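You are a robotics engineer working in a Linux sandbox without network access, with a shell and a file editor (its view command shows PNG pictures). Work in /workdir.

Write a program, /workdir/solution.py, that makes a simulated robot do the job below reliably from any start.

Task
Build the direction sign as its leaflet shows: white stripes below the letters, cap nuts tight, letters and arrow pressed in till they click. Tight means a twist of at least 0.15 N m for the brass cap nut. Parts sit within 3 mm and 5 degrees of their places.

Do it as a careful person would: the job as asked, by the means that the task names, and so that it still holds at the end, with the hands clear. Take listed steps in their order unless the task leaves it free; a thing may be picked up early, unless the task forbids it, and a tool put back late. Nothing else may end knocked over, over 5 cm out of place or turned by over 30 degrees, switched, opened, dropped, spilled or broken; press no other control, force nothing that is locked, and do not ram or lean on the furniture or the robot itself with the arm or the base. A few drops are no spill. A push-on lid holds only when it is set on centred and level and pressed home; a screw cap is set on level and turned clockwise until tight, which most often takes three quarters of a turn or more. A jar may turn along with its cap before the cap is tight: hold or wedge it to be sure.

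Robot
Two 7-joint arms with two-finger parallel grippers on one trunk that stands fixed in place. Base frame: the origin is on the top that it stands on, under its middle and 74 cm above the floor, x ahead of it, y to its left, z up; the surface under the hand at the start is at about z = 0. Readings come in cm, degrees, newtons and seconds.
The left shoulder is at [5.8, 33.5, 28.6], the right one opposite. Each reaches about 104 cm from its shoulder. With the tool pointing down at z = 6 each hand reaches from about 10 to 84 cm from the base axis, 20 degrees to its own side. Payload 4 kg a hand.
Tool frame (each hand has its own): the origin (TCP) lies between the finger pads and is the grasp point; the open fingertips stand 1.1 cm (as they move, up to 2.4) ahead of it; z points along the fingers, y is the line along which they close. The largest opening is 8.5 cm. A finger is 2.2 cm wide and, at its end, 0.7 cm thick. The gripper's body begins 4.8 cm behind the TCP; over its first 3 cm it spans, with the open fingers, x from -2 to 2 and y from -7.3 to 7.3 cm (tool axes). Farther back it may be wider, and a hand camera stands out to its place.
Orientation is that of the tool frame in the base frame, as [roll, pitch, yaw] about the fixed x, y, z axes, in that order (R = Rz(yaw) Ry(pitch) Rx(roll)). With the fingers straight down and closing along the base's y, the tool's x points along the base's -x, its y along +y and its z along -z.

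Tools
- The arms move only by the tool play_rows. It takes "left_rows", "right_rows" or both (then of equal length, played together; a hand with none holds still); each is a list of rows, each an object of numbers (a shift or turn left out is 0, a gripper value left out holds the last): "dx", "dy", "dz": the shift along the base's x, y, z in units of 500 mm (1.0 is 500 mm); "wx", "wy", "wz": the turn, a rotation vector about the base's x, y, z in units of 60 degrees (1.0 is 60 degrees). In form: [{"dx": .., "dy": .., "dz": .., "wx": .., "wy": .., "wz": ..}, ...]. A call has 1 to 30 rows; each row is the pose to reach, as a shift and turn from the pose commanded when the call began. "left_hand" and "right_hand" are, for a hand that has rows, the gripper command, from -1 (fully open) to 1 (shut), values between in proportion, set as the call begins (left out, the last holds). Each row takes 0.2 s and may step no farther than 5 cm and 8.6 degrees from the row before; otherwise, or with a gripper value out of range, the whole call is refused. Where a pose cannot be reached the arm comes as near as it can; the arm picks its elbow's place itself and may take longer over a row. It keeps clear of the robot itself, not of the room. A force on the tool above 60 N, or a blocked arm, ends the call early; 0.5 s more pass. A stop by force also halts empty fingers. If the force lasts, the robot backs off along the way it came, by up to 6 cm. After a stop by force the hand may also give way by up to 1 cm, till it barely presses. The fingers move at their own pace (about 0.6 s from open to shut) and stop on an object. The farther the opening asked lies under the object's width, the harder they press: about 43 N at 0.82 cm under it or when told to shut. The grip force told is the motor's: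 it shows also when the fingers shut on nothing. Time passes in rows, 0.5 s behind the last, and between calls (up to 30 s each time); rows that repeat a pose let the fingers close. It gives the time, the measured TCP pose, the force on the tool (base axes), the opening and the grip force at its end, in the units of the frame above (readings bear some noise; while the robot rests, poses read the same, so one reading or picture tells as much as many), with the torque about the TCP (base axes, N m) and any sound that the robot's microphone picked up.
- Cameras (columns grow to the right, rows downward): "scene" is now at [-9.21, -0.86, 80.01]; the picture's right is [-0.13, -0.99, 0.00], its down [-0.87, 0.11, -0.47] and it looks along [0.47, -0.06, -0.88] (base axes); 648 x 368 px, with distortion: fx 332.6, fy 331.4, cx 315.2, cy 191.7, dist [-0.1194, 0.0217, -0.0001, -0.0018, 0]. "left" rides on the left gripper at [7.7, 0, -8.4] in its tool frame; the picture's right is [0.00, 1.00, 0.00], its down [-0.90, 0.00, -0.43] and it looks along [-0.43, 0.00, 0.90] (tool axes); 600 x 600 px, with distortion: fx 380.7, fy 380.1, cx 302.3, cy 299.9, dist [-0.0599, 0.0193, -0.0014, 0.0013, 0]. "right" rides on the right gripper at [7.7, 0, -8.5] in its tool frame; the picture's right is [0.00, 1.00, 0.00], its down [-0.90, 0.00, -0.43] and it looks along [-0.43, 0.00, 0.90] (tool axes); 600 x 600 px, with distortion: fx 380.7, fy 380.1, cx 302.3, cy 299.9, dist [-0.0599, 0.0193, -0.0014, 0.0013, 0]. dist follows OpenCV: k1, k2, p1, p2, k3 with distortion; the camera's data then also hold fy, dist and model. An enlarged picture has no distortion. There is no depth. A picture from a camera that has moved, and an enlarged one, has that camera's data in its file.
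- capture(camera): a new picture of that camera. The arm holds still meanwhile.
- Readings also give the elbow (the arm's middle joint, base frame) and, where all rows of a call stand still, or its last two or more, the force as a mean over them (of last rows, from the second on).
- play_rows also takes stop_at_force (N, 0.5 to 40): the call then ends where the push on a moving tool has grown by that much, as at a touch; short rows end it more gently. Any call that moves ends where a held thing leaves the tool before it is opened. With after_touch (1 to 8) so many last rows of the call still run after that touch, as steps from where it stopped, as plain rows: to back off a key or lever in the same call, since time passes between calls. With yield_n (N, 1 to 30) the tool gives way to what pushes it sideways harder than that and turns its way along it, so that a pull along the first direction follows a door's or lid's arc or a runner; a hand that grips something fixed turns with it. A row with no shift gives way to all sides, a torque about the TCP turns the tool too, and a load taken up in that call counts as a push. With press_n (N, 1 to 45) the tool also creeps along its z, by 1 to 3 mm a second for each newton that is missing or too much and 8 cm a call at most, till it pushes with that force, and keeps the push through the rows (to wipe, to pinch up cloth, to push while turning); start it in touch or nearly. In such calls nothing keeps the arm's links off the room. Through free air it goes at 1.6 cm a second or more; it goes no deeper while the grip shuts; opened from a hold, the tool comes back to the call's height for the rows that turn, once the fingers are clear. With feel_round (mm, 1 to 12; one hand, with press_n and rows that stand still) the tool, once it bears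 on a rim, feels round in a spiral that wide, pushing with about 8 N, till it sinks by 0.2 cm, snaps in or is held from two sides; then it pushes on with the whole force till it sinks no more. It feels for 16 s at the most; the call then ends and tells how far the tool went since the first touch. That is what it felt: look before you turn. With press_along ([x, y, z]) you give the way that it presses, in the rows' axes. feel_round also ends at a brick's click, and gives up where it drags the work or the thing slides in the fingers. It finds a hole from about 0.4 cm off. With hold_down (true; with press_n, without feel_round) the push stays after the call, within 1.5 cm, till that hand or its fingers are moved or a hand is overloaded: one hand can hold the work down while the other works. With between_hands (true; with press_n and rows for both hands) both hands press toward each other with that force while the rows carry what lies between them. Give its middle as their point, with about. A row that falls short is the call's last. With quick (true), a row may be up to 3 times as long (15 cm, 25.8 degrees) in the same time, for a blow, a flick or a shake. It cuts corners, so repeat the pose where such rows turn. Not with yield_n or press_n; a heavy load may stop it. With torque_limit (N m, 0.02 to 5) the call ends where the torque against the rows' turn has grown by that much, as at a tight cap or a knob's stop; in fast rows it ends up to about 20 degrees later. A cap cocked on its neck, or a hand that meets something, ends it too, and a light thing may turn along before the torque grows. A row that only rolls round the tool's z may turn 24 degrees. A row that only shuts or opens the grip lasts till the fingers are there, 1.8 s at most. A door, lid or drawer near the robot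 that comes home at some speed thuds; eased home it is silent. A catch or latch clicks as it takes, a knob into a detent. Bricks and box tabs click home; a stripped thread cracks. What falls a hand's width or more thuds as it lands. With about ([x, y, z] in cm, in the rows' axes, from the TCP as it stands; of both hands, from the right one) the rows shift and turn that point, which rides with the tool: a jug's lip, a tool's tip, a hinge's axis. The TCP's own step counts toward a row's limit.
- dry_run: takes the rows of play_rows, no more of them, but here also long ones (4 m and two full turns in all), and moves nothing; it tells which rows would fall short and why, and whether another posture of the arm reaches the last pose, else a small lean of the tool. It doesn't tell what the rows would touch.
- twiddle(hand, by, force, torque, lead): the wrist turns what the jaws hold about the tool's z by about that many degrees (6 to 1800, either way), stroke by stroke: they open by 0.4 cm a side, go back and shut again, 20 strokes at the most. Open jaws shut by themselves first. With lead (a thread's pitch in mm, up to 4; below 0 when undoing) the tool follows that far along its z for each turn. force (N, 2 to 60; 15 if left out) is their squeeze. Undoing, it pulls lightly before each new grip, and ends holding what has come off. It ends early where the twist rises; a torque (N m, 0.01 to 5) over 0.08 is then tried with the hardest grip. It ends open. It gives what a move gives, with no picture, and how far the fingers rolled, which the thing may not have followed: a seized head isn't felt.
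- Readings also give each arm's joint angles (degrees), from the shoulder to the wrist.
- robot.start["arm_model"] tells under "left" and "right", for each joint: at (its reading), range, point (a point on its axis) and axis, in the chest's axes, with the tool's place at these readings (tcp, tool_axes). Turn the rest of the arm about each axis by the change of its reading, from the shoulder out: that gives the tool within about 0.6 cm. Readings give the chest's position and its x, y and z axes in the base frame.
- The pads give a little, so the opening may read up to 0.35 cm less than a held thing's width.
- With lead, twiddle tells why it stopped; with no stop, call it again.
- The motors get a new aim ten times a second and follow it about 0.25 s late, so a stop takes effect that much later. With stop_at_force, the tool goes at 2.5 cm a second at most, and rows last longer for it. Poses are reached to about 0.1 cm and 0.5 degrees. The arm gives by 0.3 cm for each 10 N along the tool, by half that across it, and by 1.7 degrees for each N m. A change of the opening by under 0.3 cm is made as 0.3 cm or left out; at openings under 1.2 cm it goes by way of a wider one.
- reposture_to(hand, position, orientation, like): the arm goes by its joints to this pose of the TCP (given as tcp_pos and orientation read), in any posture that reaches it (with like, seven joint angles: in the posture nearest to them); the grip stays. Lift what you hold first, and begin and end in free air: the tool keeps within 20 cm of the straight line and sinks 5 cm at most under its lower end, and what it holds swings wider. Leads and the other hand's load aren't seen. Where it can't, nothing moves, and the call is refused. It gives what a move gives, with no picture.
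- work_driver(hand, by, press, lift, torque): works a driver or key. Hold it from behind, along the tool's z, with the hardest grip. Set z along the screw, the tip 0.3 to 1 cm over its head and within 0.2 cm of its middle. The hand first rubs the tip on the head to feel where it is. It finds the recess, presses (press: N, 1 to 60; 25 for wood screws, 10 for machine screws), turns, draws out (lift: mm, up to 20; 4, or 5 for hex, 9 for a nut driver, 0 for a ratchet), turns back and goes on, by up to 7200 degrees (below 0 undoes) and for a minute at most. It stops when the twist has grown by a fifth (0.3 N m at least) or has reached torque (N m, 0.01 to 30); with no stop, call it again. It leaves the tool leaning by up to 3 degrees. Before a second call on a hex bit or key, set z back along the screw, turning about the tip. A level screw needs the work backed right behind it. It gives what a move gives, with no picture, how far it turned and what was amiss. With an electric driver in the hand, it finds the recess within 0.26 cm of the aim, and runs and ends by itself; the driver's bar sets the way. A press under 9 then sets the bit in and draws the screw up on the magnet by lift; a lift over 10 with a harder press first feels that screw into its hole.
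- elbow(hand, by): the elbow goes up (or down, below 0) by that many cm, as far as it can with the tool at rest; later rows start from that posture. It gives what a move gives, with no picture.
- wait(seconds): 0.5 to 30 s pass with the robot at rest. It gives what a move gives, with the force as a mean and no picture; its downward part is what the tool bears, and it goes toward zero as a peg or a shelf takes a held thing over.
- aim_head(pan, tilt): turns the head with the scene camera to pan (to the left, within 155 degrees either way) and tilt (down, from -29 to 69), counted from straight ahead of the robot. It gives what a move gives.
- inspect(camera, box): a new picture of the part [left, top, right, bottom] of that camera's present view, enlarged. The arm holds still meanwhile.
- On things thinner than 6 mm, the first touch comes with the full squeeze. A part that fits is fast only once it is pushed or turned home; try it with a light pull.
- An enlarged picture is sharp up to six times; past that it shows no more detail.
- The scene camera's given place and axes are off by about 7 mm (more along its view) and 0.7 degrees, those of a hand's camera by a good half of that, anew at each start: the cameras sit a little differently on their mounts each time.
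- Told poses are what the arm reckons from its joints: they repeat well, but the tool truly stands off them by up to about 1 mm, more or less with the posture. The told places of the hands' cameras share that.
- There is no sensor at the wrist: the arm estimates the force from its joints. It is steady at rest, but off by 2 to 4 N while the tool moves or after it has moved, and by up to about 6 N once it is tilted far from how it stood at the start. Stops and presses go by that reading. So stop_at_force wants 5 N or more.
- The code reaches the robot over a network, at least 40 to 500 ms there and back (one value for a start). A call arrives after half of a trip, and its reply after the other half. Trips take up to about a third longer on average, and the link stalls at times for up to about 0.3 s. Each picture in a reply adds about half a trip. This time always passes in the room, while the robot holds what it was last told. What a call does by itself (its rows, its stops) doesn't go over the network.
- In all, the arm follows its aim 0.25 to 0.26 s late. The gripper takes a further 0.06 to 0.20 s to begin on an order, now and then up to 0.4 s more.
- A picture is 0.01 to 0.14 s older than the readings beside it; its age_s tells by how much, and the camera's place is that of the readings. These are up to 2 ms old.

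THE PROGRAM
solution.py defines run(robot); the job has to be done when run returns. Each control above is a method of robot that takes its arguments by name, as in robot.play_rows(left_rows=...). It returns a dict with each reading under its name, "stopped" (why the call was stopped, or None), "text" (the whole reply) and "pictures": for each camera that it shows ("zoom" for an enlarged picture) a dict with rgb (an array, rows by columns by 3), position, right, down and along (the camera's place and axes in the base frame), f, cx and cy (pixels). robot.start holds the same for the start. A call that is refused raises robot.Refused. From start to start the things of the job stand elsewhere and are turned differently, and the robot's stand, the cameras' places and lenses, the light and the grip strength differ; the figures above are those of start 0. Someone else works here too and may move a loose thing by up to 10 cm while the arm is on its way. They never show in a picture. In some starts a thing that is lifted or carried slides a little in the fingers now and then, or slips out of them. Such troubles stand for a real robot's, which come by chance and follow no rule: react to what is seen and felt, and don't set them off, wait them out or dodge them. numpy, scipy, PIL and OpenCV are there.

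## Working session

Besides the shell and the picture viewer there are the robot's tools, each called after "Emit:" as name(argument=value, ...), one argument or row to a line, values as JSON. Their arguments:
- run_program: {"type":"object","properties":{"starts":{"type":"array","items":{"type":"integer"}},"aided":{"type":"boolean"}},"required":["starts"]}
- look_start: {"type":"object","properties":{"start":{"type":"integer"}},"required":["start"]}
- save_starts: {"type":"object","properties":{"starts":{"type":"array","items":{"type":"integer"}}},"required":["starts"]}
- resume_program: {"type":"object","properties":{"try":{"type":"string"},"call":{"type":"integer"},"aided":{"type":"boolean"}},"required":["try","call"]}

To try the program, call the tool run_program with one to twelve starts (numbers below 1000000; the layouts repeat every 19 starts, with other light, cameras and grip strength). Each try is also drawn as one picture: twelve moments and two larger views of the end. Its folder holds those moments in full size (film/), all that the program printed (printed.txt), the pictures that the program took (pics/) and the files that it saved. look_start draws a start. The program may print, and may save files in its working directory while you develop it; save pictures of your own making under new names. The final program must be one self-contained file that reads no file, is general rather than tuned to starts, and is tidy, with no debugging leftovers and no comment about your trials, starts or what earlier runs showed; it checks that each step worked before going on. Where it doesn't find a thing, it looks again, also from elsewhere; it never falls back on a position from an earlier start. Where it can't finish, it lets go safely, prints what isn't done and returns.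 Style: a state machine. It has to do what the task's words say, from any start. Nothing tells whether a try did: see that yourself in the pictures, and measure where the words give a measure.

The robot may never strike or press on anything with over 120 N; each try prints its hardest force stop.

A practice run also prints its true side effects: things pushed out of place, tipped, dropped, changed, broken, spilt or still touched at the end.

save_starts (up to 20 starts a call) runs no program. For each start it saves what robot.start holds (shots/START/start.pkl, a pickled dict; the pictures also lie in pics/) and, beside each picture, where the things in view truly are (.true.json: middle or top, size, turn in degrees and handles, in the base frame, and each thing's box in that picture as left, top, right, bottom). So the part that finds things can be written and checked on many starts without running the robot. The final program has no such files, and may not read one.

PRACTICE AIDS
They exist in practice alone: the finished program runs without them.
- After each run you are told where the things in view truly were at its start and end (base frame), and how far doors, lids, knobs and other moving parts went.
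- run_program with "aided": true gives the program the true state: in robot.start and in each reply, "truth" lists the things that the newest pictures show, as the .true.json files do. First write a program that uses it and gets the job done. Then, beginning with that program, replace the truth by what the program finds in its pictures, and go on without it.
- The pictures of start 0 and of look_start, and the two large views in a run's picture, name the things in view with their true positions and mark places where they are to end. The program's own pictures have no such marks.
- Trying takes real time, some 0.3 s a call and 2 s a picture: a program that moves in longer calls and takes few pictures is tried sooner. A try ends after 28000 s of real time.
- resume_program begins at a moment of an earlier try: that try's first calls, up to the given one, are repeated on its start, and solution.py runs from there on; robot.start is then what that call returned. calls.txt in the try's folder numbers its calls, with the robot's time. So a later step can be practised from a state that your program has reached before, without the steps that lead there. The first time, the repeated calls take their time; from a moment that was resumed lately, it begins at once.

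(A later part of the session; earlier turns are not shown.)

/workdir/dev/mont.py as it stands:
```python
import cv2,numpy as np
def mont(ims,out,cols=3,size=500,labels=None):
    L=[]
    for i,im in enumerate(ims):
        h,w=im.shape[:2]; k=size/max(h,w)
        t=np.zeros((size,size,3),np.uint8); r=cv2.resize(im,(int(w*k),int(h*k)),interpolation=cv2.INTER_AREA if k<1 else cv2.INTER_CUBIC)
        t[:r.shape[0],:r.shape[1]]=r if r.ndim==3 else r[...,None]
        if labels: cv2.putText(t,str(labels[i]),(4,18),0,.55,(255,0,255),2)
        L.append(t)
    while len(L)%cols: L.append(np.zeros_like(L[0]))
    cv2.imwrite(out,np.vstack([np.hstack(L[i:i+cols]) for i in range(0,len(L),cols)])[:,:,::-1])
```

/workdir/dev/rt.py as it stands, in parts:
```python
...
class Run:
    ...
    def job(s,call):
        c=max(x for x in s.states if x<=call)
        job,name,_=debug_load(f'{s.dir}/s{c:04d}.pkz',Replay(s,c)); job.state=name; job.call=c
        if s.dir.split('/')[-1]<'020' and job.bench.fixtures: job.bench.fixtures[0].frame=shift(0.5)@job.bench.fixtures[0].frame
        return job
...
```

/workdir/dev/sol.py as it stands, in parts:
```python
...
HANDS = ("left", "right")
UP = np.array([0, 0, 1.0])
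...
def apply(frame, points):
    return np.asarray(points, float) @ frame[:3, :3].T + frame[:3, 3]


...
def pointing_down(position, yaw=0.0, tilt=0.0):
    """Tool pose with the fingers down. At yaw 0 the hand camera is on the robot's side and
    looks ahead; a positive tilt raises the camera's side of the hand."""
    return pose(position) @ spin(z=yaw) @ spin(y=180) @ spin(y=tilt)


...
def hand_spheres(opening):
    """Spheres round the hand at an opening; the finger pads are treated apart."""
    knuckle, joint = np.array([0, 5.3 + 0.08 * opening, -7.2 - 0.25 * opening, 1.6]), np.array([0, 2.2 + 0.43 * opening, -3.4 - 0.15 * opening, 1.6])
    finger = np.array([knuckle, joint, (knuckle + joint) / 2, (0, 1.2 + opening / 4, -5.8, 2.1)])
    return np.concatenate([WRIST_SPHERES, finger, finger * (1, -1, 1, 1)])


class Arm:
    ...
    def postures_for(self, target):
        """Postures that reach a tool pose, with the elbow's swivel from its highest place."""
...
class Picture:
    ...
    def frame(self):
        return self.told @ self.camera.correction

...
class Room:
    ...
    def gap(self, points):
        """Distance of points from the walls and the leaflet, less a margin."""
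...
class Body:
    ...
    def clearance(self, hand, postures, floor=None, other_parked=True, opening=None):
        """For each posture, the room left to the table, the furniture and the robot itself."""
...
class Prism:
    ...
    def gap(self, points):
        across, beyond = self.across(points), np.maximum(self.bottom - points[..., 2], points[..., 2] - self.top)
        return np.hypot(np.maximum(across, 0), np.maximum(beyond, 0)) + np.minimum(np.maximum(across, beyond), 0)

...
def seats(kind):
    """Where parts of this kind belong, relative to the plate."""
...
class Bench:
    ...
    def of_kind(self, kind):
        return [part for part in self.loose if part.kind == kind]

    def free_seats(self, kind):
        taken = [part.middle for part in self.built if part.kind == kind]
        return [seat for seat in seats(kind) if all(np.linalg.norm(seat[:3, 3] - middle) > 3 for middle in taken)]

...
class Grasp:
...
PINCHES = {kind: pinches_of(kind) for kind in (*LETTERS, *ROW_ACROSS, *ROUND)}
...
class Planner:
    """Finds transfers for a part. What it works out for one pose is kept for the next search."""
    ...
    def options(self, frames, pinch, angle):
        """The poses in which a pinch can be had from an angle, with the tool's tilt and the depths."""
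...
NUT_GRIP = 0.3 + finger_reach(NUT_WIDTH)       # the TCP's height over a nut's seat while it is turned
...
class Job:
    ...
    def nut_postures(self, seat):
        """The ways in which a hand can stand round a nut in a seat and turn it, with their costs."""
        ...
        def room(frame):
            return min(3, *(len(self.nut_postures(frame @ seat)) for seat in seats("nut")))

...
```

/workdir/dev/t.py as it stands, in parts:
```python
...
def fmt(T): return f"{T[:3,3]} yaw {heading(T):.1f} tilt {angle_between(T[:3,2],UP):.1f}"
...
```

```bash
cd /workdir && dev/L 021_start16 470 565 | head -70
```

```text
[472 895s] seen left ('nut', [7.9, -25.4, 0.6], 0.93)
[472 895s] plan nut [ 7.9 -25.4 0.6] left by way of [48. 0. 0.] cost 3.1 grasp 2.19 30 0.55 0.2 0.69
[472 895s] == take nut left cpu 76
[476 906s] refined nut [ 7.855 -25.391 0.631] [-0. 0.02 0.05 0.71 0.29 0. ] [1. 0.94] [61.] 0
[479 910s] gripped 2.16 43.5 [-0.1 -0.7 1.1] [ 0.019 -0.014 -0.022 -0.069 -0.013 -0.246]
[480 912s] == put_down nut left cpu 77
[483 916s] in hand nut [ 0.234 0.012 0.079 -0.087 -0.792 0. ] 0.95 opening 2.16
[487 922s] == choose nut left cpu 77
[487 922s] plan nut [48. -0. 0.7] left final [ 28.8 -22.3 3.5] cost 0.3 grasp 2.19 0 0.0 0.45 0.83
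[487 922s] == look nut left cpu 79
[490 929s] seen left ('nut', [48.0, -0.2, 0.6], 0.89)
[490 929s] plan nut [48. -0.2 0.6] left final [ 28.8 -22.3 3.5] cost 0.3 grasp 2.19 0 0.0 0.45 0.83
[490 929s] == take nut left cpu 84
[492 936s] refined nut [47.962 -0.215 0.616] [ 0.01 -0. 0.03 0.06 0.02 -0. ] [1. 0.96] [67.] 0
[495 940s] gripped 2.16 43.9 [ 1.4 -0.3 1.4] [-0.056 0.029 -0. -0.043 -0.219 -0. ]
[496 941s] == aim nut left cpu 85
[497 943s] > play_rows ['stopped in row 4 (left hand): the held thing left the tool; the commanded pose is now the measured one']
[497 943s] TROUBLE the left arm was stopped: stopped in row 4 (left hand): the held thing left the tool; the commanded pose is now the measured one [ 38.9 -13.3 11.8] 0.0
[497 943s] == recover nut left cpu 85
[500 945s] seen left
[502 951s] seen left ('nut', [47.1, -7.7, 0.6], 0.85)
[502 951s] == choose nut left cpu 88
[502 951s] plan nut [47.1 -7.7 0.6] left final [ 28.8 -22.3 3.5] cost 0.3 grasp 2.19 0 0.0 0.45 0.83
[502 951s] == look nut left cpu 90
[502 951s] reposture left [108. 25. 61. 102. -20. 48. -10.] [ 55. 71. 0. 19. 12. 106. -143.]
[505 961s] seen left ('nut', [47.1, -7.8, 0.6], 0.51)
[505 961s] plan nut [47.1 -7.8 0.6] left final [ 28.8 -22.3 3.5] cost 0.3 grasp 2.19 0 0.0 0.45 0.83
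[505 961s] == take nut left cpu 92
[507 966s] refined nut [47.182 -7.839 0.893] [-0.02 -0.05 0.31 -1.12 -0.4 -0. ] [0.99 0.95] [45.] 0
[510 971s] gripped 2.16 43.9 [-0.1 -0.3 0.9] [ 0.003 -0.045 0.046 0.019 0.105 -0.195]
[511 972s] == aim nut left cpu 92
[514 975s] in hand nut [ 0.058 0.012 0.004 -0.131 -0.334 0. ] 0.99 opening 2.16
[515 975s] plate [ 33.615 -10.313 0.011] -91.88 [ 0.043 -0.182 0.106 -0.463 0.276 0.271] 0.61 0.68
[518 978s] in hand nut [ 0.005 -0.001 0.005 -0.13 -0.051 0. ] 0.99 opening 2.16
[519 978s] plate [ 33.622 -10.315 0.019] -91.86 [ 0.002 0.007 0.007 0.055 -0.008 0.019] 0.66 0.69
[519 978s] seat stud [ 0.015 0.007 0. -0. 0. 0.002] 0.71
[519 978s] == insert nut left cpu 94
[522 982s] over the seat [-0.013 0.035 0.012 0.116 0.031 -0.1 ] [ 0.2 0.4 -0.8]
[523 984s] > play_rows ['stopped in row 6 (left hand): touch']
[523 984s] inserted nut height 0.918 True [ 0. -0.5 0.7] [-0.059 0.096 0. 0.116 0.031 -0.1 ]
[523 984s] == aim nut left cpu 94
[526 986s] in hand nut [ 0.003 -0. -0.024 -0.006 -0.208 0. ] 0.99 opening 2.12
[527 986s] plate [ 33.632 -10.306 0.012] -91.88 [-0.01 0.01 -0.007 -0.05 0.048 -0.019] 0.61 0.68
[530 988s] in hand nut [ 0.005 0.001 0.006 -0.064 0.021 0. ] 1.0 opening 2.12
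[531 988s] plate [ 33.635 -10.314 0.016] -91.86 [ 0.008 0.003 0.004 0.039 -0.031 0.016] 0.66 0.68
[531 988s] seat stud [ 0.035 0.007 0. -0. 0. 0.004] 0.71
[531 988s] == insert nut left cpu 95
[536 994s] over the seat [ 0.07 0.014 0.024 -0.071 -0.192 -0.098] [ 0.1 -0.2 0.3]
[537 996s] > play_rows ['stopped in row 6 (left hand): touch']
[537 996s] inserted nut height 0.945 True [-0.1 -0.3 0.4] [-0.001 0.032 -0. -0.071 -0.192 -0.098]
[537 996s] == aim nut left cpu 95
[540 998s] in hand nut [-0.007 -0.001 -0.008 0.032 -0.127 -0. ] 0.99 opening 2.12
[541 998s] plate [ 33.628 -10.315 0.013] -91.88 [ 0.001 -0.007 -0.003 -0.034 -0.015 -0.023] 0.62 0.68
[544 1000s] in hand nut [ 0.017 0.001 0.018 -0.027 -0.099 0. ] 0.99 opening 2.12
[545 1000s] plate [ 33.63 -10.325 -0.007] -91.85 [ 0.009 0.002 -0.02 0.036 -0.03 0.029] 0.66 0.69
[545 1000s] seat stud [ 0.012 0.006 0. -0. 0. 0.001] 0.72
[545 1000s] == insert nut left cpu 96
[547 1003s] over the seat [-0.014 0.022 0.022 -0.044 -0.225 -0.099] [1.1 0.8 0.4]
[548 1004s] > play_rows ['stopped in row 6 (left hand): touch']
[548 1004s] inserted nut height 0.978 True [0.5 0.9 0.6] [-0.085 0.12 0.001 -0.044 -0.225 -0.099]
[548 1004s] == aim nut left cpu 96
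[551 1006s] in hand nut [-0.006 -0.001 -0.011 0.04 -0.439 0. ] 0.98 opening 2.12
[552 1006s] plate [ 33.651 -10.283 0.005] -91.89 [-0.042 0.02 0.012 -0.041 0.049 -0.037] 0.61 0.67
[555 1009s] in hand nut [ 0.008 0.002 0.007 -0.004 -0.029 -0. ] 0.99 opening 2.12
[556 1009s] plate [ 33.645 -10.286 0.023] -91.87 [ 0.003 -0.006 0.018 0.005 0.051 0.02 ] 0.65 0.67
[556 1009s] seat stud [0.045 0.004 0. 0. 0. 0.002] 0.68
[556 1009s] == insert nut left cpu 97
[561 1015s] over the seat [ 0.058 0.014 0.006 -0.086 -0.03 -0.099] [ 0. -0.1 -0.3]
[562 1016s] > play_rows ['stopped in row 6 (left hand): touch']
[562 1016s] inserted nut height 0.963 True [-0.2 0.6 0.8] [-0.014 0.09 -0. -0.084 -0.029 0.001]
```

```bash
cd /workdir && dev/L 021_start1 625 672 | head -50; ls runs/021_start1/d06[4-7]*
```

```text
[627 1112s] refined I [15.385 1.421 0.598] [-0. 0. -0.02 -0.17 -0.01 0.01] [0.97 0.97] [112. 109. 108.] 1
[630 1117s] gripped 1.2 49.3 [-0.9 -0.9 1.6] [-0.027 0.036 -0.068 0.01 0.016 -0.003]
[631 1118s] == put_down I right cpu 92
[634 1122s] in hand I [-0.106 -0.024 -0.086 0.121 -0.008 0.089] 0.92 opening 1.2
[638 1129s] == choose I right cpu 93
[638 1129s] plan I [36. -4. 0.7] right final [ 35.8 -23.8 3.4] cost 4.6 grasp 4.2 40 -0.41250000000000003 0.07 0.56
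[638 1129s] == look I right cpu 94
[639 1130s] reposture right [ 67. 35. 33. 111. -28. 42. 42.] [ 68. 28. 0. 110. 27. 48. -118.]
[642 1140s] seen right ('I', [35.9, -3.9, 0.6], 0.83)
[642 1140s] plan I [35.9 -3.9 0.6] right final [ 35.8 -23.8 3.4] cost 4.6 grasp 4.2 40 -0.41250000000000003 0.07 0.56
[642 1140s] == take I right cpu 95
[644 1143s] refined I [35.859 -3.895 0.556] [-0.04 0.01 -0.01 0.02 -0.01 0.01] [0.99 0.93] [159. 150. 150.] 1
[647 1147s] gripped 4.21 48.4 [ 1.3 -0.7 -1.1] [ 0.05 0.014 0.013 -0.055 -0.01 -0.031]
[648 1148s] == aim I right cpu 95
[652 1154s] in hand I [0. 0. 0. 0. 0. 0.] 0.0 opening 4.21
[652 1154s] TROUBLE the I is not in the fingers as it should be [ 37.4 -24.2 14.2] 4.21
[652 1154s] == recover I right cpu 96
[653 1156s] == put_back I right cpu 96
[658 1168s] == choose I right cpu 96
[658 1168s] plan I [35.8 -3.8 0.6] right final [ 35.8 -23.8 3.4] cost 4.7 grasp 4.2 40 -0.41250000000000003 0.05 0.53
[658 1168s] == look I right cpu 97
[661 1171s] seen right ('I', [35.8, -3.9, 0.6], 0.86)
[661 1171s] plan I [35.8 -3.9 0.6] right final [ 35.8 -23.8 3.4] cost 4.6 grasp 4.2 40 -0.41250000000000003 0.07 0.56
[661 1171s] == take I right cpu 97
[663 1173s] refined I [35.815 -3.933 0.595] [-0.01 0.01 -0. 0.09 -0.01 -0. ] [1. 0.96] [170. 162. 161.] 1
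[666 1178s] gripped 4.21 48.8 [-0.8 -0.9 -1.8] [ 0.044 0.002 -0.006 -0.063 0.184 0.214]
[667 1179s] == aim I right cpu 98
[671 1185s] in hand I [0. 0. 0. 0. 0. 0.] 0.0 opening 4.21
[671 1185s] TROUBLE the I is not in the fingers as it should be [ 37.4 -24.1 14.3] 4.21
[671 1185s] == recover I right cpu 99
[672 1187s] == put_back I right cpu 99
runs/021_start1/d0644_refine.jpg
runs/021_start1/d0652_hand.jpg
runs/021_start1/d0663_refine.jpg
runs/021_start1/d0671_hand.jpg
```

```bash
cd /workdir && dev/V 021_start1 0644 0652 021_start16 0476 0483 0507 0514
```

```text
(no output)
```

View /workdir/view/a.png

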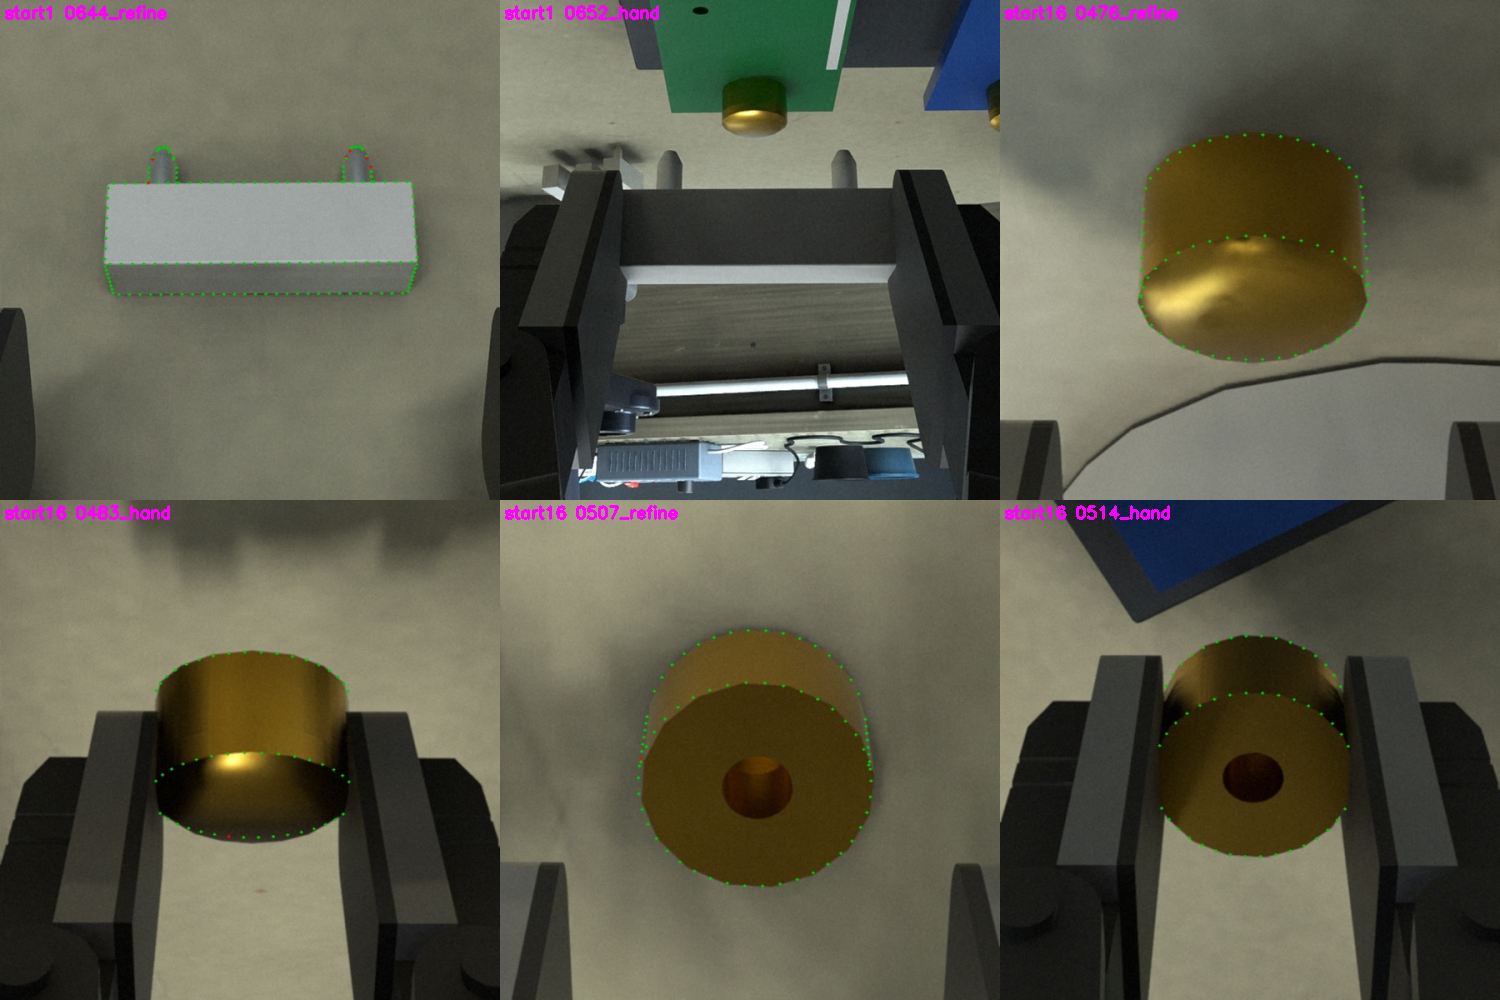

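```bash
cd /workdir && dev/L 021_start15 515 575 | head -60; grep -n "roll " runs/021_start15/log.txt | awk -F'[][ ]+' '$2>=525 && $2<=545' | head -8 | cut -c1-200
```

```text
[516 991s] in hand nut [ 0.034 0.017 -0.06 0.017 0.563 0. ] 0.99 opening 2.16
[517 991s] plate [ 34.67 -26.3 -0.047] -97.53 [-0.026 -0.028 -0.026 -0.101 -0.255 -0.041] 0.72 0.76
[520 995s] in hand nut [ 0.002 -0.001 -0.003 0.087 0.055 -0. ] 0.99 opening 2.16
[521 995s] plate [ 34.674 -26.307 -0.044] -97.52 [ 0.007 0.004 0.004 0.042 -0.024 0.012] 0.8 0.82
[521 995s] seat stud [-0.02 -0.009 -0. 0. -0. -0.002] 0.78
[521 995s] == insert nut right cpu 84
[526 1001s] over the seat [-0.026 -0.023 0.05 -0.155 0.068 -0.199] [ 0.4 0.8 -2.4]
[527 1002s] > play_rows ['stopped in row 4 (right hand): touch']
[527 1002s] inserted nut height 0.571 True [-0.1 0. -1.2] [-0.077 -0.017 0.001 -0.055 -0.032 -0.199]
[527 1002s] == start_thread nut right cpu 84
[528 1006s] == tighten nut right cpu 84
[532 1011s] TROUBLE there is no room to turn the nut [ 28.6 -37.8 6.3] 2.16
[532 1011s] == recover nut right cpu 84
[534 1013s] == check nut right cpu 85
[535 1013s] seated nut [-0.031 -0.018 0.576 0.062 -0.115 -0.005] 0.93 [ 34.672 -26.321 -0.046] -97.54
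[535 1013s] == return_to_nut nut right cpu 85
[537 1018s] seated nut [-0.029 -0.022 0.566 0.127 -0.027 0.03 ] 0.92 [ 34.667 -26.303 -0.046] -97.51
[538 1020s] == tighten nut right cpu 85
[542 1024s] TROUBLE there is no room to turn the nut [ 28.6 -37.8 6.3] 2.16
[542 1024s] == recover nut right cpu 86
[544 1026s] == check nut right cpu 86
[545 1026s] seated nut [-0.028 -0.023 0.561 0.125 -0.017 0.029] 0.92 [ 34.683 -26.315 -0.047] -97.5
[545 1026s] == return_to_nut nut right cpu 86
[547 1029s] seated nut [-0.016 -0.019 0.576 0.114 0.061 0.001] 0.97 [ 34.693 -26.302 -0.048] -97.53
[548 1031s] == tighten nut right cpu 86
[552 1035s] TROUBLE there is no room to turn the nut [ 28.6 -37.8 6.3] 2.16
[552 1035s] == recover nut right cpu 86
[554 1038s] == check nut right cpu 87
[555 1038s] seated nut [-0.01 -0.023 0.567 0.111 0.058 0.001] 0.98 [ 34.693 -26.299 -0.048] -97.58
[555 1038s] == return_to_nut nut right cpu 87
[557 1040s] seated nut [-0.024 -0.021 0.568 0.121 -0.021 0.029] 0.94 [ 34.665 -26.293 -0.049] -97.53
[558 1043s] == tighten nut right cpu 87
[562 1047s] TROUBLE there is no room to turn the nut [ 28.6 -37.8 6.3] 2.16
[562 1047s] == recover nut right cpu 88
[564 1050s] == check nut right cpu 88
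[565 1050s] seated nut [-0.024 -0.02 0.566 0.137 -0.025 0.019] 0.93 [ 34.684 -26.297 -0.05 ] -97.52
[565 1050s] == choose nut right cpu 88
[565 1050s] reposture right [-47. 18. -43. 140. 26. 29. -18.] [ 0. -25. 0. 75. 0. 108. -18.]
[567 1055s] large plate 0.73
[567 1055s] large fit plate [ 34.6 -26.9 0.1] -98 0.4 0.49
[568 1055s] leaflet 0.92
704:  [530 1009s] roll 0.0 [ -19.   22.   -9.  144.   13.   14. -107.] [0.06 0.01 0.  ] [-0.5  0.2 -1.1] 0.14
705:  [532 1011s] roll 0.0 [ -19.   22.   -9.  144.   13.   14. -107.] [ 0.   -0.02 -0.02] [-2.9  0.8 -0.9] 0.16
713:  [540 1022s] roll 0.0 [-35.  25. -30. 143.  40.  19. -30.] [-0.01  0.02 -0.02] [-0.6  0.  -0.4] 0.01
714:  [542 1024s] roll 0.0 [-35.  25. -30. 143.  40.  19. -30.] [-0.01  0.02 -0.02] [-0.6 -0.4  0. ] 0.03
```

```bash
cd /workdir && dev/L 021_start12 91 112 | grep -v "seen\|large\|leaflet"; dev/L 021_start1 94 112 | grep -v "seen\|large\|leaflet"; dev/L 021_start13 0 790 "'C'|plan C" | tail -4; cat dev/rt.py dev/t.py
```

```text
[91 185s] == make_room left cpu 16
[91 185s] room 0 -15.0 left [3.82 1.185 0. ]
[94 178s] == make_room left cpu 15
[94 178s] room 0 -15.0 left [3.991 0.263 0. ]
[101 210s] > play_rows ['stopped in row 11 (left hand): touch']
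[127 246s] seen scene ('E', [41.7, 19.1, 1.4], 0.82) ('C', [65.3, 25.1, 1.3], 0.8) ('I', [40.4, 43.8, 0.6], 0.6) ('barrel', [45.3, 14.8, 0.9], 0.34) ('barrel', [53.8, 42.
[783 1560s] seen right ('C', [65.3, 24.8, 1.3], 0.87)
[785 1587s] seen right ('C', [65.3, 24.9, 1.3], 0.86)
[787 1616s] seen right ('C', [65.3, 24.9, 1.3], 0.86)
from t import *
import sol, glob, os
class Run:
    def __init__(s,name):
        s.dir='/workdir/runs/'+name
        s.calls=[l.split() for l in open(s.dir+'/calls.txt')]
        pc=[int(c[0]) for c in s.calls if c[-1] in('capture','inspect')]
        fs=[f for f in sorted(glob.glob(s.dir+'/pics/*.png'),key=lambda f:int(os.path.basename(f).split('_')[0])) if not os.path.basename(f).startswith('000')]
        s.replies={}
        if os.path.exists(s.dir+'/replies.pkl'):
            with open(s.dir+'/replies.pkl','rb') as f:
                while True:
                    try: c,n,k,r=pickle.load(f); s.replies[c]=(n,k,r)
                    except EOFError: break
            pc=[c for c,(n,k,r) in s.replies.items() if n in('capture','inspect')]
            fs=fs[-len(pc):]
        s.files=dict(zip(pc,fs))
        s.states=sorted(int(os.path.basename(f)[1:5]) for f in glob.glob(s.dir+'/s*.pkz'))
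    def job(s,call):
        c=max(x for x in s.states if x<=call)
        job,name,_=debug_load(f'{s.dir}/s{c:04d}.pkz',Replay(s,c)); job.state=name; job.call=c
        if s.dir.split('/')[-1]<'020' and job.bench.fixtures: job.bench.fixtures[0].frame=shift(0.5)@job.bench.fixtures[0].frame
        return job
    def data(s,call):
        f=s.files[call]
        if s.replies: d=dict(next(iter(s.replies[call][2]['pictures'].values())))
        else: d=json.load(open(f[:-4]+'.json'))
        d['rgb']=cv2.imread(f)[:,:,::-1]; return d
    def reading(s,call):
        return next(s.replies[c][2] for c in range(call,0,-1) if 'clock' in s.replies.get(c,(0,0,{}))[2] and 'left_tcp_pos' in s.replies[c][2])
    def pic(s,job,call,cam=None):
        b=job.body
        if s.replies: cam=s.replies[call][1]['camera']; b.reading=s.reading(call)
        return b.covered(Picture(b.cameras[cam],s.data(call)))
class Replay:
    class Refused(Exception): pass
    def __init__(s,run,call): s.run,s.at=run,call
    def __getattr__(s,name):
        def g(**k):
            s.at+=1; n,k0,r=s.run.replies[s.at]; assert n==name,(s.at,n,name); sol.DEBUG_STATE['calls']=s.at
            if n in('capture','inspect'): r=dict(r,pictures={next(iter(r['pictures'])):s.run.data(s.at)})
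            return r
        return g
from sol import *
from mont import mont
import pickle,time,json
np.set_printoptions(precision=3,suppress=True,linewidth=170)
def draw(pic,items,cover=()):
    im=pic.rgb.copy()
    for sh,T in items:
        e=Edges(pic,sh,T,0.03,cover); s=e.match(T)[2]
        for (u,v),w in zip(e.pixels,s): cv2.circle(im,(int(u*16),int(v*16)),24,(0,200,0) if w>.5 else (255,0,0),-1,cv2.LINE_AA,4)
    return im
def cams(start,cal=True):
    C={n:Camera(n,start) for n in ('scene','left','right')}
    if cal:
        C['right'].correction=twisted(np.eye(4),np.array([-0.087,-0.009,0.735,-0.636,-0.145,-0.537])); C['left'].correction=twisted(np.eye(4),np.array([0.036,0.083,0.194,-0.177,0.09,0.239]))
    return C
def fmt(T): return f"{T[:3,3]} yaw {heading(T):.1f} tilt {angle_between(T[:3,2],UP):.1f}"
def rect(pic,T,x0,x1,y0,y1,scale=120,grid=0.5,z=0,outl=()):
    "picture resampled on plane z of frame T; x right, y up"
    xs=np.arange(x0,x1,1/scale); ys=np.arange(y1,y0,-1/scale)
    P=np.stack([*np.meshgrid(xs,ys),np.full((len(ys),len(xs)),z)],-1)
    im=pic.sample(pic.project(apply(T,P))).clip(0,255).astype(np.uint8).copy()
    ov=im.copy()
    for g in np.arange(math.ceil(x0/grid)*grid,x1,grid):
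        u=int(round((g-x0)*scale)); cv2.line(ov,(u,0),(u,len(ys)),(255,0,255) if abs(g-round(g))<1e-6 else (0,200,255),1)
        if abs(g-round(g))<1e-6: cv2.putText(im,f"{g:g}",(u+2,12),0,.45,(255,0,0),1);cv2.putText(ov,f"{g:g}",(u+2,12),0,.45,(255,0,0),1)
    for g in np.arange(math.ceil(y0/grid)*grid,y1,grid):
        v=int(round((y1-g)*scale)); cv2.line(ov,(0,v),(len(xs),v),(255,0,255) if abs(g-round(g))<1e-6 else (0,200,255),1)
        if abs(g-round(g))<1e-6: cv2.putText(im,f"{g:g}",(2,v-2),0,.45,(255,0,0),1);cv2.putText(ov,f"{g:g}",(2,v-2),0,.45,(255,0,0),1)
    im=cv2.addWeighted(im,.7,ov,.3,0)
    for o in outl:
        cv2.polylines(im,[np.round(np.c_[(o[:,0]-x0)*scale,(y1-o[:,1])*scale]*16).astype(np.int32)],True,(255,0,0),1,cv2.LINE_AA,4)
    return im
def save(im,out='../view/a.png'): cv2.imwrite(out,im[:,:,::-1])
class FakeRobot:
    Refused=Exception
    def __init__(s,start): s.start=start
def lines(pic,items,k=1):
    im=cv2.resize(pic.rgb,None,fx=k,fy=k,interpolation=cv2.INTER_CUBIC) if k!=1 else pic.rgb.copy()
    for sh,T in items:
        l,_=sh.edges_seen_from(apply(inverse(T),pic.eye))
        for u,v in (pic.project(apply(T,l))+.5)*k-.5:
            if abs(u)<1e4 and abs(v)<1e4: cv2.circle(im,(int(u*16),int(v*16)),12,(255,0,0),-1,cv2.LINE_AA,4)
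    return im
def footprint(picture,room):
    g=np.stack([*np.meshgrid(*[np.arange(l,h,1.5) for l,h in zip(*room.table)])],-1).reshape(-1,2); g=np.c_[g,np.ones(len(g))]
    g=g[picture.inside(picture.project(g))]
    return (g[:,:2].min(0)-1.5,g[:,:2].max(0)+1.5) if len(g)>10 else None
```

```bash
cd /workdir/dev && cat > q21.py <<'EOF'
from rt import *
for nm,a,b in (('021_start12',92,101),('021_start1',95,104)):
    r=Run(nm)
    for c in range(a,b):
        n,k,x=r.replies[c]
        if 'left_tcp_pos' in x: print(c,n,len(k.get('left_rows',[])),x['left_tcp_pos'],x['left_gripper_width'],x['left_force'],x['stopped'] and x['stopped'][:30])
r=Run('021_start12'); j=r.job(512); print(j.body.arms['left'].limits.tolist(), fmt(j.bench.plate.frame), fmt(r.job(91).bench.plate.frame))
b=j.body
for seat in seats('nut'): print((j.bench.plate.frame@seat)[:3,3], len(j.nut_postures(j.bench.plate.frame@seat)))
seat=j.bench.plate.frame@j.bench.free_seats('nut')[0]
for hand in HANDS:
  for yaw in range(0,360,30):
    tool=pointing_down(seat[:3,3]+NUT_GRIP*UP,yaw); ps,_=b.arms[hand].postures_for(tool)
    print(hand,yaw,b.clearance(hand,ps,None,opening=3).max().round(1) if len(ps) else None,end='; ')
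EOF
python3 q21.py; cd ..; ls runs/021_start12/film | head -20
```

```text
92 play_rows 1 [23.86, 32.87, 58.23] 3.0 [-0.4, 0.1, -0.5] None
93 play_rows 30 [39.75, 6.56, 20.87] 2.95 [1.6, 1.0, -1.8] None
94 play_rows 9 [34.9, 3.59, 9.17] 3.0 [-1.1, 1.8, 0.2] None
95 play_rows 2 [34.9, 3.58, 9.18] 3.0 [-0.8, 1.7, -0.1] None
96 play_rows 8 [34.91, 3.5, 5.18] 3.0 [0.8, 0.2, -0.3] None
97 play_rows 1 [34.91, 3.5, 5.2] 0.56 [1.1, 0.2, -0.1] None
98 play_rows 11 [38.25, 4.67, 5.01] 0.56 [-8.4, -1.6, -0.4] None
99 play_rows 2 [38.24, 4.67, 5.01] 1.4 [-1.6, 0.1, -0.4] None
100 play_rows 3 [38.57, 4.66, 9.19] 1.4 [0.1, 1.5, -1.4] None
95 play_rows 1 [23.89, 32.91, 58.24] 2.99 [2.9, -0.4, -0.1] None
96 play_rows 30 [50.42, -17.56, 23.17] 2.99 [0.2, 1.1, 0.6] None
97 play_rows 7 [42.95, -26.99, 9.13] 2.99 [0.0, 0.0, 1.1] None
98 play_rows 2 [42.97, -26.98, 9.23] 2.99 [-0.5, 0.6, 1.1] None
99 play_rows 9 [42.95, -26.92, 5.15] 2.99 [0.3, 0.2, 1.3] None
100 play_rows 1 [42.95, -26.96, 5.15] 0.53 [0.9, -1.9, 1.3] None
101 play_rows 11 [45.84, -26.81, 4.92] 0.53 [4.8, -1.9, 0.5] stopped in row 11 (left hand):
102 play_rows 2 [45.84, -26.8, 4.92] 1.29 [0.5, 0.1, 0.6] None
103 play_rows 3 [45.54, -26.81, 9.2] 1.29 [1.1, 0.6, -0.3] None
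[[-175.0, 175.0], [-126.0, 126.0], [-175.0, 175.0], [2.0, 145.0], [-175.0, 175.0], [-117.0, 117.0], [-175.0, 175.0]] [25.515  0.799  0.051] yaw -3.6 tilt 0.6 [22.505 -0.288  0.   ] yaw -3.0 tilt 0.0
[13.614  6.086  3.582] 22
[37.967  4.567  3.629] 22
[13.054 -2.896  3.673] 0
[37.406 -4.415  3.72 ] 22
left 0 1.7; left 30 1.2; left 60 -0.1; left 90 -0.3; left 120 1.0; left 150 2.7; left 180 2.8; left 210 1.2; left 240 -0.1; left 270 -0.3; left 300 1.0; left 330 2.2; right 0 1.7; right 30 1.2; right 60 -0.1; right 90 -0.3; right 120 1.0; right 150 2.7; right 180 2.8; right 210 1.2; right 240 -0.1; right 270 -0.3; right 300 1.0; right 330 2.2; 00_0s.png
01_81s.png
02_172s.png
03_229s.png
04_326s.png
05_510s.png
06_828s.png
07_1027s.png
08_1101s.png
09_1163s.png
10_1224s.png
11_1305s.png
```

View /workdir/runs/021_start12/film.png

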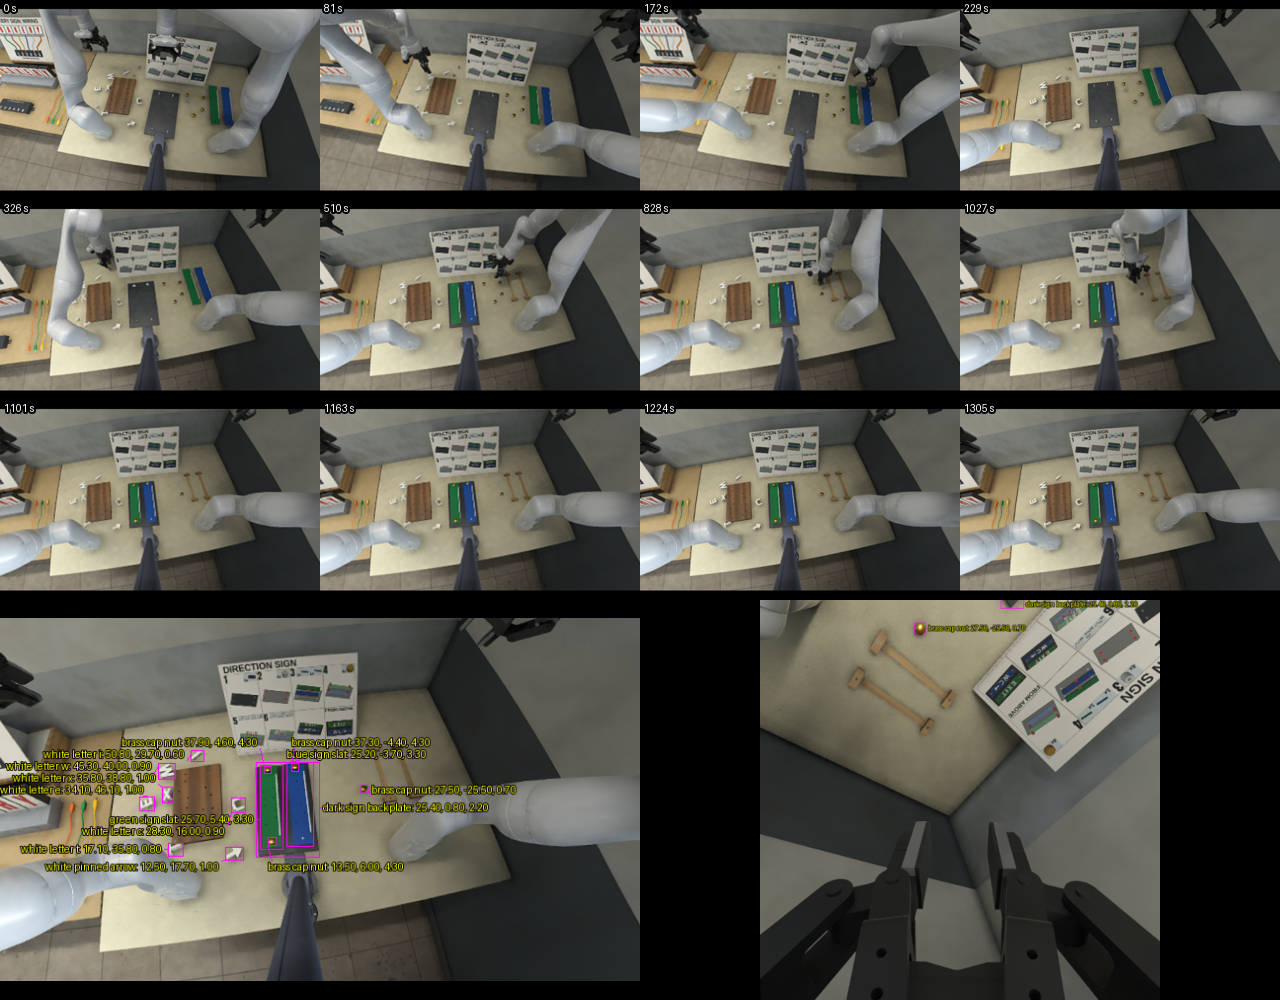

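```bash
cd /workdir/dev && cat > q22.py <<'EOF'
from rt import *
r=Run('021_start13'); j=r.job(783); b=j.body
print(j.state,j.part and fmt(j.part.frame), b.room.table, fmt(b.room.leaflet))
p=j.bench.of_kind('C')[0]; print(fmt(p.frame))
pl=Planner(b,j.bench,p,np.zeros((0,3)))
for pinch in PINCHES['C']:
  for a in pinch.angles:
    for fr,tilt,dep,key in pl.options([p.frame],pinch,a):
      for fl in (0,1):
        g=Grasp(pinch,a,0,dep[0],fl); tool=fr@g.tool
        out=[]
        for h in HANDS:
          ps,_=b.arms[h].postures_for(tool); out.append(b.clearance(h,ps,None,opening=5).max().round(1) if len(ps) else None)
        sp=hand_spheres(5); c=apply(tool,sp[:,:3])
        print(pinch.width,a,fl,round(tilt),round(dep[0],2),round(g.quality,2),out,(b.room.gap(c)-sp[:,3]).min().round(1))
ims=[cv2.imread(r.files[c])[:,:,::-1] for c in (783,)]+[cv2.imread('/workdir/runs/021_start13/film/'+sorted(os.listdir('/workdir/runs/021_start13/film'))[-1])[:,:,::-1]]
mont(ims,'../view/a.png',cols=2,size=600)
EOF
python3 q22.py
```

```text
look [65.132 24.925  0.679] yaw 14.3 tilt 15.1 (array([ -6.02 , -64.508]), array([74.28 , 60.992])) [53.4   -2.508  0.   ] yaw 0.0 tilt 0.0
[65.132 24.925  0.679] yaw 14.3 tilt 15.1
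4.2 0 0 15 0.3 0.75 [-6.0, None] -3.7
4.2 0 1 15 0.3 0.75 [-6.1, None] -6.1
4.2 12 0 25 0.05 0.55 [None, None] -8.8
4.2 12 1 25 0.05 0.55 [None, None] -8.8
4.2 -12 0 10 0.5 0.92 [-3.2, None] -3.2
4.2 -12 1 10 0.5 0.92 [-3.8, None] -3.8
4.2 24 0 37 -0.15 0.41 [None, None] -13.5
4.2 24 1 37 -0.15 0.41 [None, None] -13.5
4.2 -24 0 16 0.25 0.72 [-3.7, None] -3.7
4.2 -24 1 16 0.25 0.72 [-3.7, None] -3.7
3.2 0 0 15 0.65 1.0 [-5.4, None] -4.9
3.2 0 1 15 0.65 1.0 [-5.4, None] -3.1
3.2 12 0 11 0.8 1.0 [-3.7, None] -2.5
3.2 12 1 11 0.8 1.0 [-3.7, None] -1.8
3.2 -12 0 25 0.45 0.81 [-6.9, None] -7.0
3.2 -12 1 25 0.45 0.81 [-6.7, None] -6.1
3.2 24 0 18 0.6 1.0 [-1.9, None] -1.1
3.2 24 1 18 0.6 1.0 [-1.9, None] -1.0
3.2 -24 0 36 0.25 0.58 [-9.9, None] -9.9
3.2 -24 1 36 0.25 0.58 [-9.9, None] -9.9
3.2 0 0 15 0.2 0.67 [-7.3, None] -7.3
3.2 0 1 15 0.2 0.67 [-6.0, None] -3.7
3.2 12 0 11 0.35 0.72 [-4.8, None] -4.8
3.2 12 1 11 0.35 0.72 [-4.3, None] -2.4
3.2 -12 0 25 -0.05 0.42 [-9.5, None] -9.5
3.2 -12 1 25 -0.05 0.42 [-7.5, None] -7.5
3.2 24 0 18 0.1 0.44 [-2.5, None] -2.0
3.2 24 1 18 0.1 0.44 [-2.5, None] -1.6
3.2 -24 0 36 -0.3 0.09 [None, None] -11.3
3.2 -24 1 36 -0.3 0.09 [None, None] -11.1
```

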